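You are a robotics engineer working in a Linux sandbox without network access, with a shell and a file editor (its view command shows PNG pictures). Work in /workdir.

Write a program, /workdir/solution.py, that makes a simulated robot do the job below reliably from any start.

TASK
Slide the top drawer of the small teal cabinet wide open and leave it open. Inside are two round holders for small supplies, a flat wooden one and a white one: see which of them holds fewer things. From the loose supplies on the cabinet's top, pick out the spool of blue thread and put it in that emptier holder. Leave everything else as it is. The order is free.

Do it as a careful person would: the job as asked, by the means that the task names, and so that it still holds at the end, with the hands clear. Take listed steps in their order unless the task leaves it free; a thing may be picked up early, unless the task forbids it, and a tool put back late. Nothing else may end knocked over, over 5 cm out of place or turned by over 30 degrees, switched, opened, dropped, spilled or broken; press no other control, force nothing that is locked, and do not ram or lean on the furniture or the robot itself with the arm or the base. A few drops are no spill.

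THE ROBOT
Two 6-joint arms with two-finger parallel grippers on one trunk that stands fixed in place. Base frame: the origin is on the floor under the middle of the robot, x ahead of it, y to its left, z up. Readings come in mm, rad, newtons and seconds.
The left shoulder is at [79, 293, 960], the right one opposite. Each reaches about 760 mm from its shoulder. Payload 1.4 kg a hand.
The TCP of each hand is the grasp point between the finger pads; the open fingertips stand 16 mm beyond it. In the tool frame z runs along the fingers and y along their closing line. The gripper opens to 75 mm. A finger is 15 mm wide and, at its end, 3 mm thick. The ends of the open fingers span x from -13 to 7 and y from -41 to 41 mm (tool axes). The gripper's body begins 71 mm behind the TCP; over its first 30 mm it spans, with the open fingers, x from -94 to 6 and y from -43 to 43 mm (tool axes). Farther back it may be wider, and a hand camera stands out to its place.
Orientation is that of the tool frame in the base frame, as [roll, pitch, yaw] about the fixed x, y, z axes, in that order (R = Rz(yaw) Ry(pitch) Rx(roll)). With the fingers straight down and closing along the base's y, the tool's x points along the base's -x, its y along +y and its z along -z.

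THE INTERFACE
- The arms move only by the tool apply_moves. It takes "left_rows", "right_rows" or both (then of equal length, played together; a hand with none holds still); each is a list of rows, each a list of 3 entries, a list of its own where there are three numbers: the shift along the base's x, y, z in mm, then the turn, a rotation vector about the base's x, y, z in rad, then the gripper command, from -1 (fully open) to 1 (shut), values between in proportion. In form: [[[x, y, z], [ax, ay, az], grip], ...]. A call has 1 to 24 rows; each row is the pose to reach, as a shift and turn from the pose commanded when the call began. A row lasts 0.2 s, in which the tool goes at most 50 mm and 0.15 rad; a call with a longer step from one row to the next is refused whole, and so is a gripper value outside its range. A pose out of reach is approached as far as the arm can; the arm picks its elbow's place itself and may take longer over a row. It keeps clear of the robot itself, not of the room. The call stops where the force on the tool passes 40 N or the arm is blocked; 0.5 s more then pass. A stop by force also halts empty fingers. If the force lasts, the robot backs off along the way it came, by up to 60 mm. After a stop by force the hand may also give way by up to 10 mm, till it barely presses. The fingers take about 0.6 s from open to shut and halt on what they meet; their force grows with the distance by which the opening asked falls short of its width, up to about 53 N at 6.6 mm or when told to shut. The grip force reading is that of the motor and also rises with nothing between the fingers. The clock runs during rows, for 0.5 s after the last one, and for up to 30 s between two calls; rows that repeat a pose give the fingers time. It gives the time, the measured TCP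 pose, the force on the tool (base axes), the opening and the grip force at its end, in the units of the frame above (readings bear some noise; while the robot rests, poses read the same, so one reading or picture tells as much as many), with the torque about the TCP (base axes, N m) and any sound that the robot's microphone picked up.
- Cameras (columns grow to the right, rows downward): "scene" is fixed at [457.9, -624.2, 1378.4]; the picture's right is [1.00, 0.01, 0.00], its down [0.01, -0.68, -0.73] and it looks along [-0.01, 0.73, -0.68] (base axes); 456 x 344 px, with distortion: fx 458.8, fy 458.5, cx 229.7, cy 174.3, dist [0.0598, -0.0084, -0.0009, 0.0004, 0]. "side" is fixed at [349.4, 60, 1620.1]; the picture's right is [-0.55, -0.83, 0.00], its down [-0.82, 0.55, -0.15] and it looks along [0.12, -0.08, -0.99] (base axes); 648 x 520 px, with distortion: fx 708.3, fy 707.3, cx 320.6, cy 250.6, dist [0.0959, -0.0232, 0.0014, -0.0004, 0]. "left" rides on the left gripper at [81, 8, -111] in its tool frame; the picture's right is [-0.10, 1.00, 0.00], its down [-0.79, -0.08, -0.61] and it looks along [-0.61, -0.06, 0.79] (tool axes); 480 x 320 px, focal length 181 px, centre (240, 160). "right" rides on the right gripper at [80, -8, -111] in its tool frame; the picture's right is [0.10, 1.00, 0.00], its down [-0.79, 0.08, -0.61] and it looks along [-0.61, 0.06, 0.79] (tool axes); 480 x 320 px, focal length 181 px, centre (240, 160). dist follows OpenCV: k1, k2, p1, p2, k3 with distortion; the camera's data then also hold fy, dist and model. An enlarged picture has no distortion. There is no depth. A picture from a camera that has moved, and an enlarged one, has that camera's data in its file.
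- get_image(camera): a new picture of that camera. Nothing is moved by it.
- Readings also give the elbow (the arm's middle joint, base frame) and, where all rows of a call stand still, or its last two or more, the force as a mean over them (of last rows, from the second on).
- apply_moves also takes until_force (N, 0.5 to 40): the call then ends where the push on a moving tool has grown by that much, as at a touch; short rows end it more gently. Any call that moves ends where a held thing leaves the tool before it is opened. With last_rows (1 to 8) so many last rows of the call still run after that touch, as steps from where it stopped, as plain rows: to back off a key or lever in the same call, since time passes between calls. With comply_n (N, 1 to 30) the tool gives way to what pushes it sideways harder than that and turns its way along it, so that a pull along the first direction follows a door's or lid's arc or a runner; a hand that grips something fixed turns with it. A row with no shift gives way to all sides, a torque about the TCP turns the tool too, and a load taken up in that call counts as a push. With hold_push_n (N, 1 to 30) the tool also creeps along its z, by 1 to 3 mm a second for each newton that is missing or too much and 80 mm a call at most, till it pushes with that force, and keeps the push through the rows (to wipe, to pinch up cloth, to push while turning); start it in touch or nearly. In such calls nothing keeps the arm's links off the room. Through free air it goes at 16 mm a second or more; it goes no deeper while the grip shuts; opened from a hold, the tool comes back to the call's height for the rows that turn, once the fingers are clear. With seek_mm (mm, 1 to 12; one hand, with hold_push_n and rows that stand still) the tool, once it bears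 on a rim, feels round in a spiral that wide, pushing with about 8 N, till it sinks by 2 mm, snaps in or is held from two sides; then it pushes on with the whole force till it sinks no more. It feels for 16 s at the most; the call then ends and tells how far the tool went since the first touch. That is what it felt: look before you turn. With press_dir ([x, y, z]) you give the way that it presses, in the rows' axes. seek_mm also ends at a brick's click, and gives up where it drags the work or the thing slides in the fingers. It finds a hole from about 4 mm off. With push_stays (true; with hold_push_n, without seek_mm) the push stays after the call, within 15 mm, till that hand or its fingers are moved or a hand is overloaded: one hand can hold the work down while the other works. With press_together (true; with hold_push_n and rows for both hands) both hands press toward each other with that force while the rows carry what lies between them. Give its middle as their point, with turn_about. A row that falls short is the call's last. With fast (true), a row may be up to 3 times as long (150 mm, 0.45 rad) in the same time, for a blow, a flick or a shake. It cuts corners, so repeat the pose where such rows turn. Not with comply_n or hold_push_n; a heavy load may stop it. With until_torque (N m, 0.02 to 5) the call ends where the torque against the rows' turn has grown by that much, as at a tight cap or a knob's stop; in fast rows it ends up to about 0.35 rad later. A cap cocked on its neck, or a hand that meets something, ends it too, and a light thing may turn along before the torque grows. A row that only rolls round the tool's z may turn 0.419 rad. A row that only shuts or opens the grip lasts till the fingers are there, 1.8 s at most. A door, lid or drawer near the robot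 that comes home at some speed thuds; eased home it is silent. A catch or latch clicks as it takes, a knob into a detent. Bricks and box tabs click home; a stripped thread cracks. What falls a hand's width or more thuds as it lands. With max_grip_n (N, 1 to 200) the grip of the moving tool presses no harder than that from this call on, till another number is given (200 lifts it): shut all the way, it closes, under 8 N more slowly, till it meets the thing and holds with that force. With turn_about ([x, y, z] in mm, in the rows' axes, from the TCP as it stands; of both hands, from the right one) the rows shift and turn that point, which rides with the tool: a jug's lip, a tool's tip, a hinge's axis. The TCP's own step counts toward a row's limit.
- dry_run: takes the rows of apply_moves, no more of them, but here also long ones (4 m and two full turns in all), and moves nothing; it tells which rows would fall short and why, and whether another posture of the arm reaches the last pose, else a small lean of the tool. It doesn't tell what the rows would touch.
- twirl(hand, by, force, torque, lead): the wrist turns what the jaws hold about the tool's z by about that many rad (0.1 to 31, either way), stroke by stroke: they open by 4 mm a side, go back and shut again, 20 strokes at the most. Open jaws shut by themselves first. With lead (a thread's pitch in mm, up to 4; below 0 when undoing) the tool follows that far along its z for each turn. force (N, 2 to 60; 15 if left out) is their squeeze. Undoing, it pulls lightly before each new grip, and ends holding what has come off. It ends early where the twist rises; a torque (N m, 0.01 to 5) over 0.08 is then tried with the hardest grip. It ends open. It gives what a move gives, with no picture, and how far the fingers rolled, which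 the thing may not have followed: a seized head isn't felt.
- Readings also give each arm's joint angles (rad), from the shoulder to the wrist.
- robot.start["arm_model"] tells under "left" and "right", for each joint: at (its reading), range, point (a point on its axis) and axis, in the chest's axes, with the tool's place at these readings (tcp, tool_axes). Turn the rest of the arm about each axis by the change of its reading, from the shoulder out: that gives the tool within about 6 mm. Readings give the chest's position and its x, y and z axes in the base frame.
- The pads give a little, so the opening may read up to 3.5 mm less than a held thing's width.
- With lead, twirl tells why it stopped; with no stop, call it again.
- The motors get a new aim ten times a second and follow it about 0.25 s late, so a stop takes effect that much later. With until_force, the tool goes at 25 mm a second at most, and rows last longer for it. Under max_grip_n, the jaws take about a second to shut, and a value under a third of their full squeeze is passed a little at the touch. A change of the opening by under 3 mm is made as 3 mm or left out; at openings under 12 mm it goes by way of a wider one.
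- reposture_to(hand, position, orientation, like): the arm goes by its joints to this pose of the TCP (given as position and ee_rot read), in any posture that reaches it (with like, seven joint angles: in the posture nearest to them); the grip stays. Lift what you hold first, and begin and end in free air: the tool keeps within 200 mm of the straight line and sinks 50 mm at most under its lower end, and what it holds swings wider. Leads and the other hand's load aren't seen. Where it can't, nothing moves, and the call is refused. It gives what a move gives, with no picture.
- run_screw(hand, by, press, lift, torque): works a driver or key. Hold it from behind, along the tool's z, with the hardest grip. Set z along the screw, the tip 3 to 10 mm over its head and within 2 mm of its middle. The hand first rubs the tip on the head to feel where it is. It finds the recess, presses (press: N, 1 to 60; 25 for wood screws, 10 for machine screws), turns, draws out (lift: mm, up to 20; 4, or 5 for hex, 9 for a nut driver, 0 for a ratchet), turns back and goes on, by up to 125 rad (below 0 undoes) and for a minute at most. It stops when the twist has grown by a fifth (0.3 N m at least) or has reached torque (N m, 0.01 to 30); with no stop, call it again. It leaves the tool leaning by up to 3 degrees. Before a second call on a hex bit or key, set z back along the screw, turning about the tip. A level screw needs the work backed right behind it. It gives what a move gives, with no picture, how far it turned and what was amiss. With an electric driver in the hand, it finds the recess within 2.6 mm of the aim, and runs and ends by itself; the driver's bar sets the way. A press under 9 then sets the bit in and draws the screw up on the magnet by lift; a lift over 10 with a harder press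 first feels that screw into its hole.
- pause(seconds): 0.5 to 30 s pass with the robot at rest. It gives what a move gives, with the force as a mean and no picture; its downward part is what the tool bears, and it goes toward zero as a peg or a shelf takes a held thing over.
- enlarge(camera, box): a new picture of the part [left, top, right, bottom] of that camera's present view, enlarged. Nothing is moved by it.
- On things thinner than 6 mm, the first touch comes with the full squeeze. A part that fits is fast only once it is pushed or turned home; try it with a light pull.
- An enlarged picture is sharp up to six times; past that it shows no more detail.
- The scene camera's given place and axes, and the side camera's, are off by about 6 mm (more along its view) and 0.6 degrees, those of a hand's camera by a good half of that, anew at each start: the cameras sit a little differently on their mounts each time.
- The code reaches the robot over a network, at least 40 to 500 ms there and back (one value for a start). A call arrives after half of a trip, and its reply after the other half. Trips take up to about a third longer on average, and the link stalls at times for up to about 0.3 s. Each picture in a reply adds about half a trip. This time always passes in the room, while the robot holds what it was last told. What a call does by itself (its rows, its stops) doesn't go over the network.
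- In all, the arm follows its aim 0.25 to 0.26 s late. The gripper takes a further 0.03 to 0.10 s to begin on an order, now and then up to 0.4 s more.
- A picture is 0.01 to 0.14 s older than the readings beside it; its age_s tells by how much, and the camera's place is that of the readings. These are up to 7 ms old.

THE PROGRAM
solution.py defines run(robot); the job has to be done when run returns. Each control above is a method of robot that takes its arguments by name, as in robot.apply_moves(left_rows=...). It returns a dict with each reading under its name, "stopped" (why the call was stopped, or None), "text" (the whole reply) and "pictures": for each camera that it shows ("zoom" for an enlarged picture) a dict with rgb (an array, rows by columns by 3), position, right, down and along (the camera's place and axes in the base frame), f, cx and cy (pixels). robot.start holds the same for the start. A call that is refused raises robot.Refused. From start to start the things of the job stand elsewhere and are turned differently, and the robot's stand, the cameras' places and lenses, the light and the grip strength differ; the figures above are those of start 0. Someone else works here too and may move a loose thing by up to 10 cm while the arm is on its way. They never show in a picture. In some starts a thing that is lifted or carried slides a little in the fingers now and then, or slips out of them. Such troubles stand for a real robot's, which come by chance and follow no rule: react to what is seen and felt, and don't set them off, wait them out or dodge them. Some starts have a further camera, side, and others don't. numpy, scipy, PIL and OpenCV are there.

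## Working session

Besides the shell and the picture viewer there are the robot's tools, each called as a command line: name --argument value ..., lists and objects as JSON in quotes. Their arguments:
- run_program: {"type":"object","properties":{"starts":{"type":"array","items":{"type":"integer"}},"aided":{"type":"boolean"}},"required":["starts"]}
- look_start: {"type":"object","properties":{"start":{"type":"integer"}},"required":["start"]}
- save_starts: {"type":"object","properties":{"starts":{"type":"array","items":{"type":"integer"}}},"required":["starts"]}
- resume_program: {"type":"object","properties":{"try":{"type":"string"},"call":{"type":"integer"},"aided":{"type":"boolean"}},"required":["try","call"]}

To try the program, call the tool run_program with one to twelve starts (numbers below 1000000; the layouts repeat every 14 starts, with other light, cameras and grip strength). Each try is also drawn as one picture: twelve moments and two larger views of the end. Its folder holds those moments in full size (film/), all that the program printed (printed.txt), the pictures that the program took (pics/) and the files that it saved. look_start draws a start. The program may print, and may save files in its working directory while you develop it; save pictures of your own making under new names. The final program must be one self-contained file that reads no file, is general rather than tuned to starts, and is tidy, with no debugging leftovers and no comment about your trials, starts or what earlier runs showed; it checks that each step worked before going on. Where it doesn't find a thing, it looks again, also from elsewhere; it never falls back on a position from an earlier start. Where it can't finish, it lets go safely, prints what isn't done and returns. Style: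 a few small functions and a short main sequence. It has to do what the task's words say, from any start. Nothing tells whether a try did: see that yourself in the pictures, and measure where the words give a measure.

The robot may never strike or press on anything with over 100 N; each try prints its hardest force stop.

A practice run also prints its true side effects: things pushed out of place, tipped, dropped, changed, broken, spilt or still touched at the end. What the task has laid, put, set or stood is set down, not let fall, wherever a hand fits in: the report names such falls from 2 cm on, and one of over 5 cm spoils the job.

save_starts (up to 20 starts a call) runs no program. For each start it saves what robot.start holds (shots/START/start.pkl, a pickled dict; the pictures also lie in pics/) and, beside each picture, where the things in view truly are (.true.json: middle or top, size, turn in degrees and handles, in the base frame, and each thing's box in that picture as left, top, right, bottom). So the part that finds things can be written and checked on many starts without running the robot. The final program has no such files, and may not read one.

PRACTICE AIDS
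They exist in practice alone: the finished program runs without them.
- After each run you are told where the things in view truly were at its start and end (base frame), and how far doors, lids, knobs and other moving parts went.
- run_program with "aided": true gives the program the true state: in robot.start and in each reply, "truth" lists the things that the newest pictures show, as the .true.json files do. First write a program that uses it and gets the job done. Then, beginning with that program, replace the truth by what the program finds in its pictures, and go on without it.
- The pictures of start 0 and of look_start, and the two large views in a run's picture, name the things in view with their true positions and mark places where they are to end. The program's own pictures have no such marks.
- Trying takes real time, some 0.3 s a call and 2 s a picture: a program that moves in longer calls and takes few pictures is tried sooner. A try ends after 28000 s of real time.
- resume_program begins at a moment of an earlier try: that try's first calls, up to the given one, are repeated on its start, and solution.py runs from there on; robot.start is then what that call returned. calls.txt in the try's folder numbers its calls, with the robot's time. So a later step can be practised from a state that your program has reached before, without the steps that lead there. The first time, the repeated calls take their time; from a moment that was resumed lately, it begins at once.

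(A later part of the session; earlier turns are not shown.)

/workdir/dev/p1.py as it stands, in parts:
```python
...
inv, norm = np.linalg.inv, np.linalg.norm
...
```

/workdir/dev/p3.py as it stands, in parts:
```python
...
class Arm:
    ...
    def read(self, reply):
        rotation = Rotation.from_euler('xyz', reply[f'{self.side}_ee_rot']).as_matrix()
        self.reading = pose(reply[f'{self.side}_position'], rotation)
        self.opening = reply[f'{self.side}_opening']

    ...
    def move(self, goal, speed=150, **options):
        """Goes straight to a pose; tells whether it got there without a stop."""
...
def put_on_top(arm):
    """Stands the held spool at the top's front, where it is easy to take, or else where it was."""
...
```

```bash
cd /workdir; cat dev/p3.py
```

```text
# ---------------------------------------------------------------- the arms

class Arm:
    """One arm with its camera, which tells by how much the arm's readings are off."""

    def __init__(self, cell, side):
        self.cell, self.side, self.sign = cell, side, 1 if side == 'left' else -1
        self.error = self.usual_error = np.zeros(6)
        self.load, self.taken_at = None, None  # the held spool in the tool frame, and its grasp pose
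        self.read(cell.robot.start)
        self.asked_opening = self.opening
        view = View(cell.robot.start['pictures'][side])
        self.given_mount = inv(self.reading) @ view.anchor
        view.anchor, view.mount = np.eye(4), self.given_mount
        self.mount = pose(mount_shift(view, self.opening)) @ self.given_mount

    def read(self, reply):
        rotation = Rotation.from_euler('xyz', reply[f'{self.side}_ee_rot']).as_matrix()
        self.reading = pose(reply[f'{self.side}_position'], rotation)
        self.opening = reply[f'{self.side}_opening']

    @property
    def pose(self):
        return nudged(self.cell.from_base @ self.reading, self.error)

    def view(self, picture, gains=None):
        view = View(picture, gains)
        self.reading = view.anchor @ inv(self.given_mount)
        view.anchor, view.mount, view.doubt = self.pose, self.mount, np.repeat([6, 0.05], 3)
        covers = [view.cover(apply(view.anchor, part)) for part in hand_parts(self.opening)[:-2]]
        view.hidden = grown(np.any(covers, 0), view.f / 90)
        return view

    def learn(self, view, thorough):
        self.error = difference(self.cell.from_base @ self.reading, view.anchor)
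        if thorough:
            self.usual_error = self.error

    def look(self, thorough=False, play=0):
        """Takes a picture and corrects the hand's pose, and with play the drawer's slide, by it."""
        self.error = self.usual_error
        view = self.view(self.cell.robot.get_image(camera=self.side)['pictures'][self.side])
        if not thorough:
            view.doubt = np.repeat([3.5, 0.02], 3)
        fit = fit_views([view], drawer_slide(view) if play else self.cell.slide, play=play)
        if fit.match > 0.2:
            self.learn(view, thorough)
            self.cell.slide = fit.slide
        view.anchor = self.pose
        return view

    def zoom(self, view, point, radius):
        """An enlarged picture round a point of the view just taken."""
        size = np.array(view.hidden.shape[::-1])
        half = np.clip(view.f * radius / apply(inv(view.camera), point)[2], 27, size[1] / 2) * size / size[1]
        centre = np.clip(view.pixels(point), half, size - half)
        box = [int(edge) for edge in (*centre - half, *centre + half)]
        return self.view(self.cell.robot.enlarge(camera=self.side, box=box)['pictures']['zoom'], view.gains)

    def rows(self, steps):
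        to_base = self.cell.from_base[:3, :3]
        grip = float(np.clip(1 - self.asked_opening / 37.5, -1, 1))
        return {f'{self.side}_rows': [[*(step.reshape(2, 3) @ to_base).tolist(), grip] for step in steps]}

    def play(self, steps, **options):
        reply = self.cell.robot.apply_moves(**self.rows(steps), **options)
        self.read(reply)
        return not reply['stopped'] and 'out of reach' not in reply['text']

    def move(self, goal, speed=150, **options):
        """Goes straight to a pose; tells whether it got there without a stop."""
        way = difference(self.pose, goal)
        count = int(max(norm(way[:3]) / (0.2 * speed), norm(way[3:]) / 0.12)) + 1
        for rows in map(len, np.array_split(range(count), count // 23 + 1)):
            if not self.play([way * min(k + 1, rows) / count for k in range(rows + 1)], **options):
                return False
        return True

    def settle(self, goal, speed=60):
        """Goes to a pose and takes up what the soft joints leave."""
        for tolerance in (2, 2.5, 3, 3.5, 4):
            if not self.move(goal, speed):
                return False
            if norm(difference(self.pose, goal)[:3]) < tolerance:
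                break
        return True

    def set_fingers(self, opening, **options):
        self.asked_opening = opening
        self.play(np.zeros((3, 6)), **options)

    def reaches(self, T):
        reply = self.cell.robot.dry_run(**self.rows([difference(self.pose, T)]))
        return not reply.get(f'{self.side} hand would fall short')

    def spare_reach(self, T):
        """How much farther the arm could stretch at a pose."""
        reading = inv(self.cell.from_base) @ nudged(T, -self.error)
        wrist = apply(reading, WRIST) - SHOULDER * [1, self.sign, 1]
        outward = unit(wrist * [1, 1, 0])
        link = unit(reading[:3, 2] @ outward * outward + reading[2, 2] * Z)
        return STRETCHED_ARM - norm(wrist - WRIST_LINK * link - SHOULDER_LINK * outward)

    def eased(self, T, spare):
        """The pose, drawn back along the fingers if it leaves less reach to spare than this."""
        return backed(T, max(0, spare - self.spare_reach(T)))

    def room(self, poses, boxes, opening, load=None):
        """The least room between hand and boxes, less a doubt that grows away from the fingers."""
        parts = hand_parts(opening) + ([whole(load)[::6]] if load else [])
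        ends = np.array([pair for part in parts for pair in itertools.combinations(part, 2)])
        own = np.linspace(ends[:, 0], ends[:, 1], 7).reshape(-1, 3)
        return min((box_gaps(apply(T, own), boxes) - 0.07 * norm(own, axis=1)).min() for T in poses)

    def travel(self, goal):
        """Goes to a pose by the lowest way that keeps clear of the cabinet and its things."""
        start, boxes = self.pose, self.cell.obstacles()
        needed = min(10, self.room([start, goal], boxes, self.opening, self.load) - 2)
        way = [start, goal]
        for height in np.arange(max(start[2, 3], goal[2, 3]), TOP + 200, 25):
            poses = [nudged(a, difference(a, b) * share) for a, b in zip(way, way[1:])
                     for share in np.linspace(0, 1, 15)]
            if self.room(poses, boxes, self.opening, self.load) >= needed:
                break
            way = [start] + [pose(Z * (height - T[2, 3])) @ T for T in (start, goal)] + [goal]
        return all(self.move(T, 80 if self.load else 150) for T in way[1:])

    def look_from(self, place):
        """Looks from a place that is given for the left arm and mirrored for the right."""
        position, tilt, roll = place
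        self.asked_opening = 75
        self.travel(self.eased(tool(np.multiply(position, [1, self.sign, 1]), 0, tilt, roll * self.sign), 30))
        return self.look(thorough=place == OVERVIEW, play=30 if place == DRAWER_VIEWS[0] else 0)

    def park(self):
        self.asked_opening = 75
        self.move(pose(Z * np.clip(900 - self.pose[2, 3], 0, 100)) @ self.pose)
        self.move(self.cell.from_base @ tool([290, 300 * self.sign, 960], 0, 10))


class Cell:
    """The robot and what it knows of the cabinet."""

    def __init__(self, robot):
        self.robot, self.from_base = robot, np.eye(4)
        self.slide, self.holders = 0, {}
        self.clutter = np.array([[[*BODY[0, :2], TOP], [*BODY[1, :2], TOP + 100]]])
        self.arms = [Arm(self, 'left'), Arm(self, 'right')]
        self.arm = None

    def use_arm_for(self, point, favour=12):
        """Makes the arm on the point's side the working one, counting the side of the present one
        as wider by the favour; tells whether that is a change."""
        leftward = apply(inv(self.from_base), point)[1] + favour * (self.arm or self.arms[0]).sign
        wanted, other = self.arms if leftward > 0 else self.arms[::-1]
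        if wanted is self.arm:
            return False
        other.park()
        self.arm = wanted
        return True

    def obstacles(self, spot=None):
        """Boxes to keep clear of; of the holder in which the spot lies, only its bottom."""
        wall = TRAY * [1, 0, 1] + [[0, TRAY[1, 1], 0], [0, TRAY[1, 1] + 8, 0]]
        floor = TRAY * [1, 1, 0] + [Z * (FLOOR - 20), Z * FLOOR]
        boxes = [box - X * self.slide for box in (PANEL, HANDLE, floor, wall, np.sort(wall * [1, -1, 1], 0))]
        for holder, angle in itertools.product(self.holders.values(), np.radians([18, 45, 72])):
            top = SEAT[holder.kind] if spot is not None and lies_in(holder, spot) else RIM + 6
            half = (holder.radius + 4) * np.array([np.cos(angle), np.sin(angle)])
            boxes.append([[*holder.centre[:2] - half, FLOOR], [*holder.centre[:2] + half, top]])
        return np.array([BODY, *boxes, *self.clutter])


def lies_in(holder, point):
    return norm((point - holder.centre)[:2]) < holder.radius - 8 and point[2] < RIM + 45


def backed(T, distance):
    return T @ pose(-Z * distance)


def best_pose(arm, choices, opening, spot):
    """Of choices of (cost, pose), the cheapest pose that is in reach and leaves room, or None."""
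    boxes = np.vstack([arm.cell.obstacles(spot), FURNITURE])
    rated = []
    for cost, T in choices:
        spare = arm.spare_reach(T)
        room = arm.room([T, backed(T, 25), backed(T, 50)], boxes, opening) if spare > 4 else -np.inf
        if room > -5:
            rated.append((cost + 3 * max(0, 6 - room) + 2 * max(0, 13 - spare) + max(0, 25 - spare) / 2, T))
    rated.sort(key=lambda choice: choice[0])
    return next((T for _, T in rated[:40] if arm.reaches(backed(T, 12))), None)


# ---------------------------------------------------------------- the cabinet and its drawer

def guess_cabinet(views):
    """The frame change to the cabinet that explains the views best, or None if none does."""
    patches = [(view, blobs(grown(teal(view.rgb) & (view.rgb[..., 0] < 140), -2), 400)) for view in views]
    sights = [(view.eye, view.rays(middle(found[0]))) for view, found in patches if found]
    if len(sights) < 2:
        return None
    x, y, _ = meeting_point(*map(np.array, zip(*sights)))
    anchors, fits = [view.anchor for view in views], []
    for yaw in np.arctan2(y, x) + np.array([0, -0.5, 0.5]):
        guess = pose(160 * X) @ inv(pose([x, y, 0], turn(Z * yaw)))
        for view, anchor in zip(views, anchors):
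            view.anchor = guess @ anchor
        fit = fit_views(views, 0, freedom=60)
        fits.append((fit.match, fit.common_move @ guess))
    for view, anchor in zip(views, anchors):
        view.anchor = anchor
    match, change = max(fits, key=lambda fit: fit[0])
    return change if match > 0.3 else None


def find_cabinet(cell):
    """Places the cabinet roughly from the first pictures, then finely from a nearer look."""
    pictures = cell.robot.start['pictures']
    views = [View(pictures[name]) for name in ('scene', 'side') if name in pictures]
    views += [arm.view(pictures[arm.side]) for arm in cell.arms]
    change = guess_cabinet(views)
    for arm, azimuth in itertools.product(cell.arms, (-30, 30)):
        if change is None:
            arm.park()
            arm.move(tool([350, 250 * arm.sign, 1000], azimuth, 25))
            views.append(arm.view(cell.robot.get_image(camera=arm.side)['pictures'][arm.side]))
            change = guess_cabinet(views)
    if change is None:
        raise Unfinished('the teal cabinet was not found')
    cell.from_base = change
    for view in views:
        view.anchor = change @ view.anchor
    cell.use_arm_for(HANDLE.mean(0))
    views.append(cell.arm.look_from(OVERVIEW))
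    views[-1].anchor = change @ cell.arm.reading
    fit = fit_views(views, 0, freedom=20)
    if fit.match < 0.3:
        raise Unfinished('the teal thing in view does not have the shape of the cabinet')
    cell.from_base = fit.common_move @ change
    cell.arm.learn(views[-1], thorough=True)


def pull_handle(cell, attempt):
    """Pinches the bar of the handle and draws the drawer out as far as the arm can."""
    arm = cell.arm

    def hold(slide, tilt, lean):
        return tool([-slide, 12 * arm.sign, HANDLE[:, 2].mean()], 0, tilt, 90 * arm.sign) @ pose(0, turn(-Y * lean))

    styles = [(25, 0.15), (30, 0.15), (30, 0.25), (35, 0.25), (40, 0.25), (40, 0.35), (45, 0.35)]
    style = next((style for style in styles if arm.spare_reach(hold(cell.slide, *style)) > 12), styles[-1])
    grasp = backed(hold(cell.slide, *style), (3, -2, 7)[attempt % 3])
    arm.asked_opening = 38
    arm.travel(backed(grasp, 80))
    arm.look()
    if arm.settle(backed(grasp, 25)) and arm.settle(grasp):
        arm.set_fingers(0, max_grip_n=25)
        if 7 < arm.opening < 17:
            end = next((end for end in range(OPEN + 5, 160, -20) if arm.reaches(hold(end + 25, 12, 0.1))), 160)
            arm.move(backed(hold(end, 12, 0.1), 3), speed=60)
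            cell.slide = -arm.pose[0, 3]
    arm.set_fingers(34)
    arm.move(pose([8, 0, 80]) @ arm.pose, speed=60)


def push_front(cell):
    """Draws the drawer farther with shut fingers behind its front, where the arm is less cramped."""
    arm = cell.arm
    start, end = (tool([PANEL[1, 0] + ahead, 20 * arm.sign, PANEL[1, 2] + 2], 0, -10, 90 * arm.sign)
                  for ahead in (25 - cell.slide, 4 - OPEN))
    arm.asked_opening = 0
    arm.travel(pose(50 * Z) @ start)
    arm.look()
    if arm.settle(start):
        arm.settle(end, speed=50)
        cell.slide = PANEL[1, 0] + 4 - arm.pose[0, 3]
    arm.move(pose(15 * X) @ arm.pose, speed=60)
    arm.move(pose(60 * Z) @ arm.pose)


def open_drawer(cell):
    for attempt in range(6):
        if cell.slide < 150:
            pull_handle(cell, attempt)
        else:
            push_front(cell)
        cell.arm.look_from(DRAWER_VIEWS[0])
        if cell.slide >= OPEN - 10:
            break
    if cell.slide < WIDE_OPEN:
        raise Unfinished(f'the drawer is open by only {cell.slide:.0f} mm')


def survey_drawer(cell, place):
    """Looks into the drawer and notes where the holders are."""
    view = cell.arm.look_from(place)
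    for kind in SEAT:
        holder = find_holder(view, cell.slide, kind)
        if holder:
            cell.holders[kind] = holder
    return view


def contents(cell, place):
    """The things in each holder that shows from the place."""
    view = survey_drawer(cell, place)
    found = {kind: things_in(cell.arm.zoom(view, holder.centre, holder.radius + 20), holder)
             for kind, holder in cell.holders.items()}
    return {kind: things for kind, things in found.items() if things is not None}


def emptier_holder(cell):
    """Counts the things in both holders; gives the kind with fewer, and its things."""
    things = {}
    for place in DRAWER_VIEWS:
        things.update(contents(cell, place))
        counts = {kind: len(found) for kind, found in things.items()}
        if len(set(counts.values())) == 2:
            print(f"The wooden holder has {counts['wooden']} things, the white one {counts['white']}.")
            kind = min(counts, key=counts.get)
            return kind, things[kind]
    raise Unfinished(f'could not tell which holder has fewer things (counted {counts})')


# ---------------------------------------------------------------- the spool

def rested(spool, eye, level, doubt=100):
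    """The spool moved along the line of sight toward resting on the level: the more so, the
    farther the eye is above it, compared with the doubt."""
    sight = spool.centre - eye
    rise = level - whole(spool)[:, 2].min()
    return Spool(spool.centre + sight * rise * sight[2] / (sight[2] ** 2 + doubt ** 2), spool.axis)


def spot_spool(arm, view):
    """The spool, if the view just taken shows it on the top or in the drawer."""
    axes = [Z] + [turn(Z * angle) @ X for angle in np.arange(0, np.pi, np.pi / 18)]
    drawer = np.array([TRAY[0] - X * arm.cell.slide, [BODY[0, 0], TRAY[1, 1], FLOOR]])
    for patch, box in itertools.product(blue_patches(view, 4), (BODY, drawer)):
        distance = view.f * np.sqrt(4 * np.prod(THREAD) / patch.sum())
        guess = rested(Spool(view.eye + distance * view.rays(middle(patch)), Z), view.eye, box[1, 2], 20).centre
        if np.all(abs(guess - box.mean(0))[:2] < np.ptp(box, axis=0)[:2] / 2 + 15):
            near = arm.zoom(view, guess, 40)
            spool = fit_spool(near if box is BODY else behind_front(near, arm.cell.slide), guess, axes)
            if spool and norm(spool.centre - guess) < 15 + 0.15 * norm(guess - view.eye):
                seats = [SEAT[kind] for kind, holder in arm.cell.holders.items() if lies_in(holder, guess)]
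                return rested(spool, view.eye, max(seats, default=box[1, 2]))
    return None


def search_top(cell):
    views, spool = [], None
    for place in TOP_VIEWS:
        views.append(cell.arm.look_from(place))
        spool = spool or spot_spool(cell.arm, views[-1])
    cell.clutter = clutter_boxes(views, spool)
    return spool


def search_drawer(cell):
    for place in DRAWER_VIEWS:
        spool = spot_spool(cell.arm, survey_drawer(cell, place))
        if spool:
            return spool
    return None


def plan_grasp(arm, spool):
    """Gives a grasp pose and the opening for it. A lying spool is taken across or by its ends."""
    if abs(spool.axis[2]) > 0.7:
        grips, ways = STANDING_GRIPS, [(range(-45, 46, 15), 55), (range(-90, 91, 5), 42)]
    else:
        heading = np.degrees(np.arctan2(spool.axis[1], spool.axis[0])) % 180 + np.array([-180, 0])
        grips, ways = LYING_GRIPS, [((heading + 270) % 360 - 180, 60), (heading, 48)]
    for azimuths, opening in ways:
        choices = [(abs(tilt - 20) + 0.15 * abs(azimuth) + 0.5 * height + 2 * short,
                    tool(spool.centre + Z * height, azimuth, tilt) @ pose([2, 0, -short]))
                   for azimuth in azimuths for tilt in range(0, 81, 5) for height, short in grips]
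        grasp = best_pose(arm, choices, opening, spool.centre)
        if grasp is not None:
            return grasp, opening
    return None, None


def holding(arm):
    if not 12 < arm.opening < 48:
        arm.load = None
    return arm.load is not None


def pick_up(arm, spool, grasp):
    """Closes in on the spool, looking again at each step, and lifts it; tells whether it did."""
    arm.travel(pose(20 * Z) @ backed(grasp, 70))
    for distance in (35, 0):
        seen = spot_spool(arm, arm.look())
        if not seen or norm(seen.centre - spool.centre) > 15 or abs(seen.axis @ spool.axis) < 0.9:
            return False
        grasp, spool = pose(seen.centre - spool.centre) @ grasp, seen
        goal = arm.eased(backed(grasp, distance), 8)
        arm.settle(goal)
    if norm(difference(arm.pose, goal)[:3]) < 7:
        arm.set_fingers(0, max_grip_n=20)
        arm.load = Spool(apply(inv(arm.pose), spool.centre) * [1, 0, 1], spool.axis @ arm.pose[:3, :3])
        arm.taken_at = arm.pose
    if holding(arm):
        arm.move(pose(40 * Z) @ backed(arm.pose, 5), speed=50)
    if not holding(arm):
        let_go(arm)
    return holding(arm)


def let_go(arm):
    arm.load = None
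    arm.set_fingers(max(48, arm.opening + 18))
    arm.move(pose(65 * Z) @ arm.pose, speed=60)


def resting_pose(arm, spot, azimuth, tilt):
    """The tool pose in which the foot of the held spool touches the spot."""
    T = tool(0, azimuth, tilt)
    axis = T[:3, :3] @ arm.load.axis
    foot = apply(T, arm.load.centre) - FLANGE[1] * axis[2] * axis
    foot[2] = apply(T, whole(arm.load))[:, 2].min()
    return pose(spot - foot) @ T


def plan_release(arm, spot):
    """A release pose at the spot, tilted as nearly as the room allows as the spool was taken."""
    tilt = np.degrees(np.arccos(-arm.taken_at[2, 2]))
    choices = [(abs(change) + 0.1 * abs(azimuth), resting_pose(arm, spot, azimuth, tilt + change))
               for change in range(-20, 11, 5) for azimuth in range(-30, 31, 15)]
    return best_pose(arm, choices, arm.opening + 23, spot)


def follow_load(arm, view):
    """Notes how the held spool has slid in the fingers, across the line of sight."""
    centre = apply(arm.pose, arm.load.centre)
    seen = fit_spool(arm.zoom(view, centre, 40), centre, [arm.pose[:3, :3] @ arm.load.axis])
    if seen:
        centre = view.eye + unit(seen.centre - view.eye) * norm(centre - view.eye)
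        arm.load = Spool(apply(inv(arm.pose), centre) * [1, 0, 1], arm.load.axis)


def holder_moved(cell, view, kind):
    """Looks past the held spool at the holder and notes its new place, if it has one."""
    holder = cell.holders[kind]
    view.hidden |= grown(view.cover(apply(view.anchor, whole(cell.arm.load))), 4)
    seen = find_holder(behind_front(view, cell.slide), cell.slide, kind, [holder.radius], least=0.3)
    if seen and norm(seen.centre - holder.centre) > 14:
        cell.holders[kind] = seen
    return cell.holders[kind] is seen


def set_down(arm, release):
    """Lowers the spool till it rests and lets go of it."""
    arm.settle(pose(12 * Z) @ release)
    arm.move(pose(-3 * Z) @ release, speed=20)
    let_go(arm)


def put_on_top(arm):
    """Stands the held spool at the top's front, where it is easy to take, or else where it was."""
    spots = (np.array([BODY[0, 0] + 32, y * arm.sign, TOP]) for y in range(100, -101, -20))
    releases = (plan_release(arm, spot) for spot in spots if box_gaps(spot, arm.cell.clutter) > 30)
    release = next((T for T in releases if T is not None), arm.taken_at)
    arm.travel(pose(30 * Z) @ release)
    set_down(arm, release)


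def carry_to_holder(cell, kind, spot):
    """Carries the spool over the holder, following both by sight; tells if it set it down there."""
    arm, heights = cell.arm, [75, 40]
    for _ in range(8):
        release = plan_release(arm, np.r_[cell.holders[kind].centre[:2], SEAT[kind]] + spot)
        if release is None:
            break
        if not heights:
            set_down(arm, release)
            return True
        arm.travel(pose(Z * heights.pop(0)) @ release)
        if not holding(arm):
            return False
        view = arm.look()
        follow_load(arm, view)
        if holder_moved(cell, view, kind):
            heights = [75, 40]
    put_on_top(arm)
    return False


def deliver_spool(cell, kind, things):
    """Brings the spool to the holder, till it is seen there or the holder has a thing more."""
    last_resort = False
    for _ in range(10):
        spool = search_top(cell) or search_drawer(cell)
        if not spool:
            raise Unfinished('the spool of blue thread was not found')
        if lies_in(cell.holders[kind], spool.centre):
            return
        if not last_resort and cell.use_arm_for(spool.centre):
            continue
        grasp, opening = plan_grasp(cell.arm, spool)
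        if grasp is None:
            if last_resort or not cell.use_arm_for(spool.centre, favour=-120):
                raise Unfinished('the spool is out of reach, or there is no room to take it')
            last_resort = True
            continue
        cell.arm.asked_opening = opening
        if pick_up(cell.arm, spool, grasp) and carry_to_holder(cell, kind, free_spot(cell.holders[kind], things)):
            if len(contents(cell, DRAWER_VIEWS[0]).get(kind, [])) > len(things):
                return
    raise Unfinished('the spool could not be brought into the holder')


def run(robot):
    cell = Cell(robot)
    try:
        find_cabinet(cell)
        open_drawer(cell)
        kind, things = emptier_holder(cell)
        deliver_spool(cell, kind, things)
        if cell.slide < WIDE_OPEN:
            open_drawer(cell)
        print(f'Done: the drawer is open by {cell.slide:.0f} mm and the spool is in the {kind} holder.')
    except (Unfinished, robot.Refused) as trouble:
        print(f'Not done: {trouble}.')
    if cell.arm:
        if holding(cell.arm):
            put_on_top(cell.arm)
        cell.arm.park()
```

```bash
cd /workdir; cat dev/wrap.py; cat runs/022_start81/trace.txt | head -120; cat runs/022_start81/printed.txt | tail -20
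```

```text
# ---- development wrapper
import pickle, traceback, sys, time
np.set_printoptions(precision=1, suppress=True, linewidth=220)
_LOG, _TR, _DEPTH = [], open('trace.txt', 'w'), [0]
def _log(*a): print('  ' * _DEPTH[0], *a, file=_TR, flush=True)
def _short(x):
    if isinstance(x, np.ndarray) and x.shape == (4, 4):
        return f'<{x[:3,3]} z{(x[:3,2]*100).round()}>'
    if isinstance(x, (View, Arm, Cell)): return getattr(x, 'side', type(x).__name__)
    if isinstance(x, Fit): return f'fit {x.match:.2f} slide {x.slide:.0f}'
    if isinstance(x, (Spool, Holder)): return type(x).__name__ + str([_short(i) for i in x]).replace("'", '')
    if isinstance(x, np.ndarray): return str(x.round(2) if abs(x).max(initial=0) <= 1 else x.astype(int).reshape(-1, 6).tolist() if x.ndim == 3 else x).replace('\n', '')[:400]
    if isinstance(x, (list, tuple)): return '[' + ','.join(_short(i) for i in x[:8]) + ']'
    if isinstance(x, (float, np.floating)): return f'{x:.2f}'
    return str(x)[:60]
def _traced(f, name, args=True):
    def g(*a, **k):
        if args: _log(name, *[_short(i) for i in a], k or '')
        _DEPTH[0] += 1
        try: r = f(*a, **k)
        finally: _DEPTH[0] -= 1
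        extra = ''
        if name == 'look':
            extra = f'err {a[0].error * np.repeat([1, 57.3], 3)} pose {_short(a[0].pose)}'
        if name in ('look', 'zoom'):
            _LOG.append((name, dict(vars(r), rgb=np.clip(r.rgb, 0, 255).astype(np.uint8)), a[0].cell.slide, a[0].load and tuple(a[0].load), a[0].cell.from_base)); extra += f' #{len(_LOG)-1}'
        if name in ('move', 'set_fingers'): extra = f'at {_short(a[0].pose)} open {a[0].opening}'
        if r is not None or extra or not args: _log('=>', '' if args else name, _short(r), extra)
        return r
    return g
for _n in 'find_cabinet pull_handle push_front survey_drawer emptier_holder spot_spool search_top search_drawer plan_grasp pick_up let_go plan_release set_down carry_to_holder put_on_top holder_moved follow_load'.split():
    if _n in globals(): globals()[_n] = _traced(globals()[_n], _n)
for _n in 'fit_views fit_spool find_holder things_in clutter_boxes mount_shift'.split():
    globals()[_n] = _traced(globals()[_n], _n, False)
for _n in 'look zoom move set_fingers park'.split():
    setattr(Arm, _n, _traced(getattr(Arm, _n), _n, _n in ('move', 'park')))
_CELL = []; _ci = Cell.__init__
def _init(s, r): _CELL.append(s); _ci(s, r)
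Cell.__init__ = _init
class _Spy:
    def __init__(s, r): s.r = r; s.start = r.start; s.Refused = r.Refused
    def __getattr__(s, n):
        def f(**k):
            r = getattr(s.r, n)(**k)
            if n == 'apply_moves':
                h = 'left' if 'left_rows' in k else 'right'
                odd = [l[:200] for l in r['text'].split('\n') if 'reach' in l or 'sound' in l.lower() or 'heard' in l]
                _log('.', r['time'], 'F', r[h + '_ft_force'], r['stopped'] or '', odd or '')
            if n in ('get_image',) and r.get('truth') and _CELL:
                _log('T', *[f"{t['name'][-6:]} {apply(_CELL[0].from_base, t['centre'])} {t.get('tilt', '')}" for t in r['truth'] if t['name'] in ('thread spool', 'button dish')], *[t['now'] for t in r['truth'] if t['name'].startswith('top stat')])
            if n == 'dry_run' and any('short' in a for a in r): _log('.', {a: str(b)[:130] for a, b in r.items() if 'short' in a})
            return r
        return f
import json, os
_MODE = json.load(open('/workdir/dev/mode.json')) if os.path.exists('/workdir/dev/mode.json') else []
_carry = carry_to_holder; _DONE = []
def carry_to_holder(cell, kind, spot):
    if 'far' in _MODE: _DONE.append(1)
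    if _MODE and not _DONE:
        _DONE.append(1); arm = cell.arm
        rng = np.random.default_rng(int(abs(np.sum(cell.robot.start['left_position']) * 1000 + np.sum(cell.robot.start['right_position']) * 7919)))
        mode = _MODE[rng.integers(len(_MODE))]; tilt = np.degrees(np.arccos(-arm.pose[2, 2]))
        here = apply(arm.pose, arm.load.centre)
        if mode == 'topple':
            az = rng.uniform(-30, 30); arm.move(resting_pose(arm, np.r_[here[:2], TOP + 6], az, tilt - 50 if tilt > 25 else tilt + 45))
        elif mode == 'lift': pass
        elif mode == 'drawer': arm.travel(tool([rng.uniform(-110, -10), rng.uniform(-60, 60), 690], 0, tilt - 10))
        elif mode == 'dish': arm.travel(tool([*(cell.holders[kind].centre[:2] + rng.uniform(-20, 20, 2)), 660], 0, tilt - 10))
        elif mode == 'floor':
            r = plan_release(arm, np.array([-cell.slide + 200, rng.uniform(-60, 60), FLOOR])); arm.travel(pose(30 * Z) @ r); arm.settle(r)
        print('INJECT', mode, arm.pose[:3, 3]); _log('INJECT', mode)
        cell.robot.apply_moves(**{arm.side + '_rows': [[[0, 0, 0], [0, 0, 0], -0.3]] * 4})
        if mode in ('floor', 'topple'):
            cell.robot.apply_moves(**{arm.side + '_rows': [[[0, 0, 20 * k], [0, 0, 0], -0.3] for k in (1, 2, 3, 3)]})
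        arm.play(np.zeros((4, 6)))
    return _carry(cell, kind, spot)
_bp, _pg, _FAR = best_pose, plan_grasp, []
def plan_grasp(arm, spool):
    global best_pose
    if 'far' in _MODE and not _DONE:
        best_pose = lambda a, ch, o, s: _bp(a, [c for c in ch if -c[1][2, 2] < 0.45], o, s)
    try: return _pg(arm, spool)
    finally: best_pose = _bp
_run = run
def run(robot):
    try: _run(_Spy(robot))
    except Exception: traceback.print_exc(file=sys.stdout); traceback.print_exc(file=_TR)
    finally: pickle.dump(_LOG, open('views.pkl', 'wb')); _TR.close()
 => mount_shift [ 0.  -0.5  3.5] 
 => mount_shift [-6.5  0.5  2.2] 
 find_cabinet Cell 
   => fit_views fit 0.74 slide 0 
   => fit_views fit 0.74 slide 0 
   => fit_views fit 0.74 slide 0 
   park left 
     move left <[-214.   191.   948.6] z[   0.    0. -100.]> 
       . 4.7 F [-0.4, 0.9, 0.8]  
     =>  True at <[-214.   191.2  948.6] z[   0.    0. -100.]> open 75.1
     move left <[-289.3  338.7  960. ] z[ 17.   0. -98.]> 
       . 7.0 F [4.1, -0.9, 1.7]  
     =>  True at <[-287.   337.6  960. ] z[ 17.   1. -99.]> open 75.1
   move right <[-100.  -40.  840.] z[ 37.   0. -93.]> 150 
     . 10.2 F [-4.4, -3.8, -0.1]  
   =>  True at <[-100.4  -43.1  842.2] z[ 37.   0. -93.]> open 75.1
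     => fit_views fit 0.97 slide 0 
   => look View err [  7.3 -10.8  -4.7  -2.6   5.1  -0.8] pose <[-93.7 -54.1 837.2] z[ 29.  -5. -96.]> #0
   => fit_views fit 0.79 slide 0 
 pull_handle Cell 0 
   move right <[-34.7 -24.4 626.4] z[ 42.  15. -90.]> 150 
     . 15.7 F [-3.1, -1.7, 3.1]  
   =>  True at <[-35.1 -20.2 629.3] z[ 39.  19. -90.]> open 38.1
     => fit_views fit 0.30 slide 0 
   => look View err [ 3.3 -7.2 -7.8 -3.6  5.4 -0.2] pose <[-36.5 -21.6 625.4] z[ 39.  18. -91.]> #1
   move right <[-11.7 -16.2 577.1] z[ 42.  15. -90.]> 60 
     . 18.6 F [-8.2, -5.0, 7.1]  
   =>  True at <[ -9.  -12.6 577.5] z[ 42.  16. -90.]> open 38.1
   move right <[-11.7 -16.2 577.1] z[ 42.  15. -90.]> 60 
     . 20.1 F [-0.3, -0.1, 1.2]  
   =>  True at <[-11.8 -16.4 574.2] z[ 42.  15. -90.]> open 38.1
   move right <[-11.7 -16.2 577.1] z[ 42.  15. -90.]> 60 
     . 21.5 F [2.1, 1.2, -2.7]  
   =>  True at <[-15.7 -19.2 570.7] z[ 41.  14. -90.]> open 38.1
   move right <[-11.7 -16.2 577.1] z[ 42.  15. -90.]> 60 
     . 22.8 F [0.9, 0.2, -2.1]  
   =>  True at <[-14.9 -18.6 571.9] z[ 41.  14. -90.]> open 38.1
   move right <[-11.7 -16.2 577.1] z[ 42.  15. -90.]> 60 
     . 24.2 F [-1.5, -0.5, -1.7]  
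   =>  True at <[-12.9 -17.3 575.2] z[ 41.  14. -90.]> open 38.1
   move right <[ -1.3 -12.4 554.7] z[ 42.  15. -90.]> 60 
     . 25.9 F [-8.9, -4.0, 12.2]  
   =>  True at <[  3.9  -8.  583.3] z[ 41.  14. -90.]> open 38.1
   move right <[ -1.3 -12.4 554.7] z[ 42.  15. -90.]> 60 
     . 27.7 F [-15.2, -5.2, 26.4]  
   =>  True at <[  3.4  -7.5 579.4] z[ 41.  11. -90.]> open 38.5
   move right <[ -1.3 -12.4 554.7] z[ 42.  15. -90.]> 60 
     . 29.2 F [0.8, 0.9, 2.6] stopped in row 3 (right hand): the force on the tool passed its limit at 44 N (the readings are from after the stop); the commanded pose is now the measured one 
   =>  False at <[ -4.  -15.4 579.3] z[ 38.   7. -92.]> open 38.1
     . 31.0 F [-0.4, 1.5, 1.6]  
   => set_fingers None at <[  2.3  -9.1 582.1] z[ 40.  10. -91.]> open 34.0
   move right <[ 10.3  -9.1 662.1] z[ 40.  10. -91.]> {'speed': 60}
     . 33.5 F [4.1, 4.1, -3.1]  
   =>  True at <[  9.2  -8.5 651. ] z[ 41.  11. -91.]> open 34.0
 move right <[-110.  -15.  760.] z[ 17.  -0. -98.]> 150 
   . 35.9 F [3.1, 1.5, -1.1]  
 =>  True at <[-105.9  -14.9  765.4] z[ 17.  -0. -98.]> open 74.4
   => fit_views fit 0.89 slide 0 
 => look View err [ 4.9 -7.9 -5.6 -3.   5.  -0.6] pose <[-105.1  -16.   767.6] z[ 18.   0. -98.]> #2
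 pull_handle Cell 1 
   move right <[-32.6 -23.7 621.9] z[ 42.  15. -90.]> 150 
     . 39.2 F [-2.7, -1.7, 3.8]  
   =>  True at <[-34.  -20.7 627.6] z[ 43.  16. -89.]> open 38.5
     => fit_views fit 0.37 slide 0 
   => look View err [ 3.7 -7.2 -7.9 -3.6  5.4 -0.1] pose <[-35.7 -20.8 624.8] z[ 42.  15. -90.]> #3
   move right <[ -9.6 -15.4 572.6] z[ 42.  15. -90.]> 60 
     . 42.3 F [-4.6, -2.4, 3.9]  
   =>  True at <[ -6.7 -12.1 576. ] z[ 42.  15. -89.]> open 38.5
   move right <[ -9.6 -15.4 572.6] z[ 42.  15. -90.]> 60 
     . 43.6 F [0.6, 0.6, 0.8]  
   =>  True at <[ -7.  -14.8 573.6] z[ 42.  15. -89.]> open 38.5
   move right <[ -9.6 -15.4 572.6] z[ 42.  15. -90.]> 60 
     . 45.0 F [-1.8, 0.6, 1.7]  
   =>  True at <[ -9.1 -15.8 572.4] z[ 41.  15. -90.]> open 38.5
   move right <[  0.8 -11.7 550.2] z[ 42.  15. -90.]> 60 
     . 46.8 F [-5.1, -3.5, 4.9]  
   =>  True at <[ -1.9 -12.4 549.1] z[ 42.  15. -90.]> open 38.5
   move right <[  0.8 -11.7 550.2] z[ 42.  15. -90.]> 60 
     . 48.2 F [-3.6, -2.5, 3.7]  
   =>  True at <[  1.  -11.6 548.8] z[ 42.  15. -90.]> open 38.5
     . 51.1 F [-1.0, 0.4, 1.4]  
   => set_fingers None at <[  2.7 -11.6 549.5] z[ 42.  15. -90.]> open 11.8
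   . {'right hand would fall short': "row 1 (row 1: the arm would meet the robot's body; short by 44.0 mm and 0.035 rad; no clear posture reaches the last pose from her"}
   . {'right hand would fall short': "row 1 (row 1: the arm would meet the robot's body; short by 22.0 mm and 0.017 rad; no clear posture reaches the last pose from her"}
   move right <[-270.6  -12.3  554.9] z[ 21.  10. -97.]> {'speed': 60}
     . 56.2 F [4.6, 2.0, -0.3]  
     . 59.6 F [3.7, 2.7, -3.8]  
   =>  True at <[-268.7   -6.5  544.9] z[ 22.  13. -97.]> open 12.2
     . 61.4 F [1.3, 0.1, -4.7]  
   => set_fingers None at <[-276.4  -16.8  543.2] z[ 20.  10. -97.]> open 34.4
   move right <[-268.4  -16.8  623.2] z[ 20.  10. -97.]> {'speed': 60}
     . 64.0 F [0.8, 2.1, -2.1]  
   =>  True at <[-268.6  -17.   624.7] z[ 20.   9. -98.]> open 34.0
 move right <[-110.  -15.  760.] z[ 17.  -0. -98.]> 150 
   . 66.6 F [-5.4, -3.9, 1.4]  
 =>  True at <[-105.8  -12.4  769.6] z[ 19.   2. -98.]> open 75.1
   => fit_views fit 0.52 slide 269 
 => look View err [ 4.  -7.1 -5.1 -2.8  5.3  0.1] pose <[-106.3  -12.7  772.1] z[ 19.   3. -98.]> #4
 push_front Cell 
   move right <[-190.7  -20.   646. ] z[-17.   0. -98.]> 150 
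     . 69.9 F [-0.5, -1.4, 0.9]  
   =>  True at <[-188.6  -20.7  644.5] z[-18.  -1. -98.]> open 35.1
     => fit_views fit 0.50 slide 269 
   => look View err [  3.3 -12.   -2.1  -2.3   3.8  -1.1] pose <[-191.8  -26.9  646.9] z[-16.  -0. -99.]> #5
   move right <[-190.7  -20.   596. ] z[-17.   0. -98.]> 60 
     . 72.9 F [-2.4, -4.1, 2.5]  
   =>  True at <[-190.9  -21.5  597. ] z[-17.  -0. -99.]> open 0.0
   move right <[-248.  -20.  596.] z[-17.   0. -98.]> 50 
     . 75.2 F [6.7, 3.5, -7.2]  
   =>  True at <[-232.3  -19.8  590.1] z[-12.   0. -99.]> open 0.0
   move right <[-248.  -20.  596.] z[-17.   0. -98.]> 50 
     . 76.8 F [4.6, 0.4, -5.9]  
   =>  True at <[-247.2  -19.2  592.3] z[-16.   1. -99.]> open 0.0
   move right <[-248.  -20.  596.] z[-17.   0. -98.]> 50 
     . 78.2 F [3.0, -0.1, -4.2]  
   =>  True at <[-249.3  -19.   594.1] z[-17.   1. -98.]> open 0.0
   move right <[-234.3  -19.   594.1] z[-17.   1. -98.]> {'speed': 60}
     . 79.8 F [-3.0, -2.1, 2.9]  
   =>  True at <[-247.4  -17.3  604.3] z[-22.  -0. -98.]> open 0.0
   move right <[-247.4  -17.3  664.3] z[-22.  -0. -98.]> 
The wooden holder has 3 things, the white one 0.
Done: the drawer is open by 312 mm and the spool is in the white holder.
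```

```bash
cd /workdir; ls runs/022_start81 runs/022_start81/film; grep -n -E "plan_release|plan_grasp|put_on_top|pick_up|holder_moved|find_holder|spot_spool" runs/022_start81/trace.txt | head -100
```

```text
runs/022_start81:
calls.txt
film
film.png
pics
printed.txt
solution.py
trace.txt
views.pkl

runs/022_start81/film:
00_0s.png
01_21s.png
02_45s.png
03_61s.png
04_78s.png
05_96s.png
06_126s.png
07_150s.png
08_179s.png
09_211s.png
10_265s.png
11_310s.png
135:     => find_holder Holder[white, [-150.2  -45.   539. ], 51] 
136:     => find_holder Holder[wooden, [-187.2   57.   539. ], 42] 
148:     => find_holder Holder[white, [-148.2  -51.   539. ], 50] 
149:     => find_holder Holder[wooden, [-188.2   53.   539. ], 41] 
162:   spot_spool right View 
193:   spot_spool left View 
209: plan_grasp left Spool[[ 89.2 110.1 638.4], [0. 0. 1.]] 
211: pick_up left Spool[[ 89.2 110.1 638.4], [0. 0. 1.]] <[ 88.  110.1 643.7] z[ 82.   0. -57.]> 
217:   spot_spool left View 
232:   spot_spool left View 
246:   plan_release left [-148.2  -51.   523. ] 
247:   put_on_top left 
248:     plan_release left [ 72. 100. 620.] 
276:   spot_spool left View 
292: plan_grasp left Spool[[ 72.  101.8 640.7], [0. 0. 1.]] 
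294: pick_up left Spool[[ 72.  101.8 640.7], [0. 0. 1.]] <[ 70.7 101.8 646.1] z[ 77.   0. -64.]> 
300:   spot_spool left View 
312:   spot_spool left View 
329:   plan_release left [-148.2  -51.   523. ] 
330:   put_on_top left 
331:     plan_release left [ 72. 100. 620.] 
359:   spot_spool left View 
375: plan_grasp left Spool[[ 72.2 101.6 640.5], [0. 0. 1.]] 
377: pick_up left Spool[[ 72.2 101.6 640.5], [0. 0. 1.]] <[ 70.9 101.6 646. ] z[ 77.   0. -64.]> 
383:   spot_spool left View 
392:   spot_spool left View 
409:   plan_release left [-148.2  -51.   523. ] 
410:   put_on_top left 
411:     plan_release left [ 72. 100. 620.] 
439:   spot_spool left View 
455: plan_grasp left Spool[[ 70.4 101.8 640.5], [0. 0. 1.]] 
457: pick_up left Spool[[ 70.4 101.8 640.5], [0. 0. 1.]] <[ 69.  101.8 646. ] z[ 71.   0. -71.]> 
463:   spot_spool left View 
475:   spot_spool left View 
489:   plan_release left [-148.2  -51.   523. ] 
499:   holder_moved Cell View white 
500:     => find_holder Holder[white, [-156.2  -51.   539. ], 50] 
502:   plan_release left [-148.2  -51.   523. ] 
512:   holder_moved Cell View white 
513:     => find_holder Holder[white, [-157.2  -52.   539. ], 50] 
515:   plan_release left [-148.2  -51.   523. ] 
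543:   => find_holder Holder[white, [-155.2  -49.   539. ], 51] 
544:   => find_holder Holder[wooden, [-193.2   52.   539. ], 41] 
```

```bash
cd /workdir; cat > dev/t30.py <<'E'
import glob,re,numpy as np
out=[]
for f in sorted(glob.glob('runs/0[12]*_start*/trace.txt')):
    L=open(f).read().split('\n'); ctx=''; mv=''
    for l in L:
        m=re.match(r'\s*(pull_handle|push_front|pick_up|set_down|search_top|carry_to_holder|park|survey_drawer|let_go|find_cabinet)',l)
        if m: ctx=m.group(1)
        if l.strip().startswith('move '): mv=l.strip()
        m=re.match(r'\s*\. ([\d.]+) F \[(.*?)\]',l)
        if m:
            F=np.linalg.norm([float(x) for x in m.group(2).split(',')])
            out.append((F,f[5:-10],ctx,m.group(1),mv[-30:], 'STOP' if 'stopped' in l else ''))
print(len(out), len({o[1] for o in out}))
for o in sorted(out,reverse=True)[:45]: print('%.1f'%o[0],*o[1:])
print([o[1:4] for o in out if o[5]])
E
python3 dev/t30.py
```

```text
3237 58
32.1 021_start52 pick_up 135.7   641.3] z[ 40.  14. -91.]> 60 
30.9 022_start81 pull_handle 27.7 4 554.7] z[ 42.  15. -90.]> 60 
28.9 019_start53 pick_up 299.2 7 659.1] z[ 88.  23. -42.]> 60 STOP
28.1 019_start53 pick_up 184.6 8 659.5] z[ 88.  23. -42.]> 60 STOP
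18.0 019_start53 pick_up 212.5 2 659.4] z[ 88.  23. -42.]> 60 STOP
17.7 019_start53 let_go 186.0 8 659.5] z[ 88.  23. -42.]> 60 STOP
17.2 019_start53 let_go 301.2 7 659.1] z[ 88.  23. -42.]> 60 STOP
17.2 014_start37 pick_up 78.1  55. -14. -83.]> {'speed': 50} 
16.9 019_start53 let_go 216.9  88.  23. -41.]> {'speed': 60} 
16.5 014_start38 pick_up 84.3   653.2] z[ 87.   0. -50.]> 60 
16.2 021_start52 pick_up 94.6   649.9] z[ 62.  17. -77.]> 60 
16.2 022_start80 pick_up 70.7 1 653.1] z[ 79. -21. -57.]> 60 
15.8 016_start28 pick_up 82.5 6 648.9] z[ 57.   0. -82.]> 60 
15.6 022_start81 pull_handle 25.9 4 554.7] z[ 42.  15. -90.]> 60 
15.5 021_start52 pick_up 134.3   641.3] z[ 40.  14. -91.]> 60 
15.3 012_start14 pick_up 93.5  56.   1. -83.]> {'speed': 50} 
15.3 013_start27 pick_up 65.4 3 647.6] z[ 50.   0. -87.]> 60 
15.2 018_start47 pick_up 93.9 4 648.5] z[ 30.  17. -94.]> 60 
15.1 020_start48 search_top 118.3  805.6] z[ 57.   0. -82.]> 150 
15.1 014_start39 pick_up 85.6  70.   0. -71.]> {'speed': 50} 
15.0 012_start18 let_go 133.6 90.] z[   0.    0. -100.]> 150 
14.9 021_start51 pick_up 123.1 2 648.6] z[ 42.   0. -91.]> 60 
14.9 011_start1 pick_up 73.4 8 648.3] z[ 33.  -9. -94.]> 60 
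14.4 017_start34 survey_drawer 118.3   760.] z[ 17.  -0. -98.]> 150 
14.4 019_start53 pick_up 235.8 9 673.8] z[ 88.  23. -42.]> 60 
14.3 014_start37 pick_up 72.7 7 648.5] z[ 55. -15. -82.]> 60 
14.2 022_start74 pull_handle 19.8 7 554.5] z[ 48. -25. -84.]> 60 
14.1 014_start37 pick_up 69.8 3 676.6] z[ 55. -15. -82.]> 60 
14.0 018_start43 pick_up 158.4 7 646.4] z[ 34.  -6. -94.]> 60 
13.9 021_start52 pick_up 97.9   649.9] z[ 62.  17. -77.]> 60 
13.8 014_start36 pick_up 71.4   679.5] z[ 37.  21. -91.]> 60 
13.8 016_start34 search_top 143.1 . 790.] z[ 57.   0. -82.]> 150 
13.7 014_start32 pick_up 99.4 2 646.7] z[ 79. -21. -57.]> 60 
13.7 018_start43 pick_up 214.8 7 646.1] z[ 42.  -7. -91.]> 60 
13.7 022_start81 set_down 151.7  82.   0. -57.]> {'speed': 20} 
13.7 018_start43 pick_up 64.7 4 680.6] z[ 34.   0. -94.]> 60 
13.6 022_start81 pick_up 275.7  71.   0. -70.]> {'speed': 50} 
13.6 020_start53 survey_drawer 170.5  778.6] z[ 17.   0. -98.]> 150 
13.3 012_start20 pick_up 80.7 9 669.9] z[ 74.  20. -64.]> 60 
13.1 014_start38 carry_to_holder 91.8 9 697.5] z[ 85.   1. -52.]> 80 
13.1 014_start36 pick_up 67.7  731.1] z[ 37.  21. -91.]> 150 
13.0 018_start43 pick_up 318.5 1 646.1] z[ 42.  -7. -91.]> 60 
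12.9 012_start21 pick_up 84.5  42.  -0. -91.]> {'speed': 50} 
12.8 022_start62 pick_up 87.9 3 646.4] z[ 74.  20. -64.]> 60 
12.8 019_start53 pick_up 241.6 9 659.2] z[ 88.  23. -42.]> 60 
[('019_start53', 'pick_up', '183.7'), ('019_start53', 'pick_up', '184.6'), ('019_start53', 'let_go', '186.0'), ('019_start53', 'pick_up', '212.5'), ('019_start53', 'let_go', '214.6'), ('019_start53', 'pick_up', '243.3'), ('019_start53', 'let_go', '244.4'), ('019_start53', 'pick_up', '271.2'), ('019_start53', 'let_go', '272.8'), ('019_start53', 'pick_up', '299.2'), ('019_start53', 'let_go', '301.2'), ('021_start47', 'carry_to_holder', '143.2'), ('021_start52', 'pick_up', '106.4'), ('021_start52', 'pick_up', '136.4'), ('022_start81', 'pull_handle', '29.2')]
```

View /workdir/runs/022_start81/film.png

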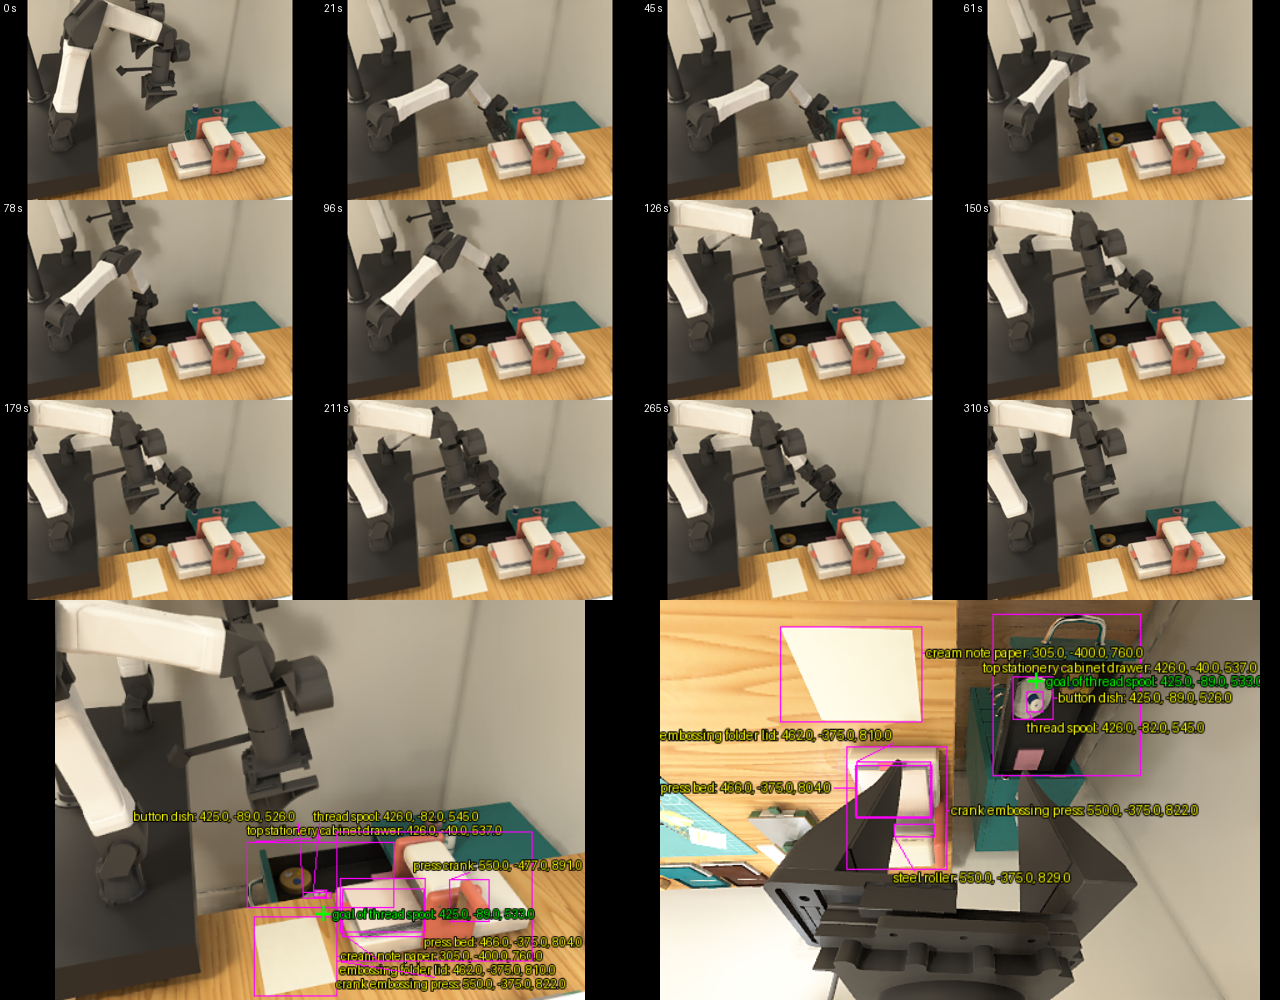

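```bash
cd /workdir/dev; cat ed.py; cat mk.sh; python3 - <<'E'
s=open('p3.py').read()
def rep(a,b):
    global s
    assert s.count(a)==1,(a,s.count(a))
    s=s.replace(a,b)
rep("""        self.opening = reply[f'{self.side}_opening']
""","""        self.opening, self.force = reply[f'{self.side}_opening'], norm(reply[f'{self.side}_ft_force'])
""")
rep('''        """Goes to a pose and takes up what the soft joints leave."""
        for tolerance in (2, 2.5, 3, 3.5, 4):
            if not self.move(goal, speed):
                return False
''','''        """Goes to a pose and takes up what the soft joints leave, unless something is in the way."""
        for tolerance in (2, 2.5, 3, 3.5, 4):
            if not self.move(goal, speed) or self.force > 22:
                return False
''')
rep("""        self.slide, self.holders = 0, {}
""","""        self.slide, self.holders = 0, {}
        self.leeway = 20  # by how many degrees the spool may lean when it is let go
""")
rep("for change in range(-20, 11, 5) for azimuth","for change in range(-arm.cell.leeway, 11, 5) for azimuth")
rep("""            heights = [75, 40]
    put_on_top(arm)
    return False
""","""            heights = [75, 40]
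    put_on_top(arm)
    cell.leeway += 5
    return False
""")
open('p3.py','w').write(s)
E
cd ..; sh dev/mk.sh; python3 -m pyflakes solution.py 2>&1 | head; cat dev/p[123].py | awk '{ if (length($0)>110) print NR": "length($0) }'
```

```text
class Ed:
    def __init__(s,f): s.f='/workdir/dev/'+f; s.p=open(s.f).read()
    def rep(s,a,b):
        assert s.p.count(a)==1,(s.p.count(a),a); s.p=s.p.replace(a,b); s.save()
    def section(s,a,b,new):
        i=s.p.index(a); j=s.p.index(b,i) if b else len(s.p); s.p=s.p[:i]+new+s.p[j:]; s.save()
    def save(s): open(s.f,'w').write(s.p)
cd /workdir/dev; cat p1.py p2.py p3.py wrap.py > ../solution.py; python3 -m py_compile ../solution.py && wc -l ../solution.py
1060 ../solution.py
python3.13: No module named pyflakes
19: 118
687: 116
698: 111
780: 112
949: 114
```

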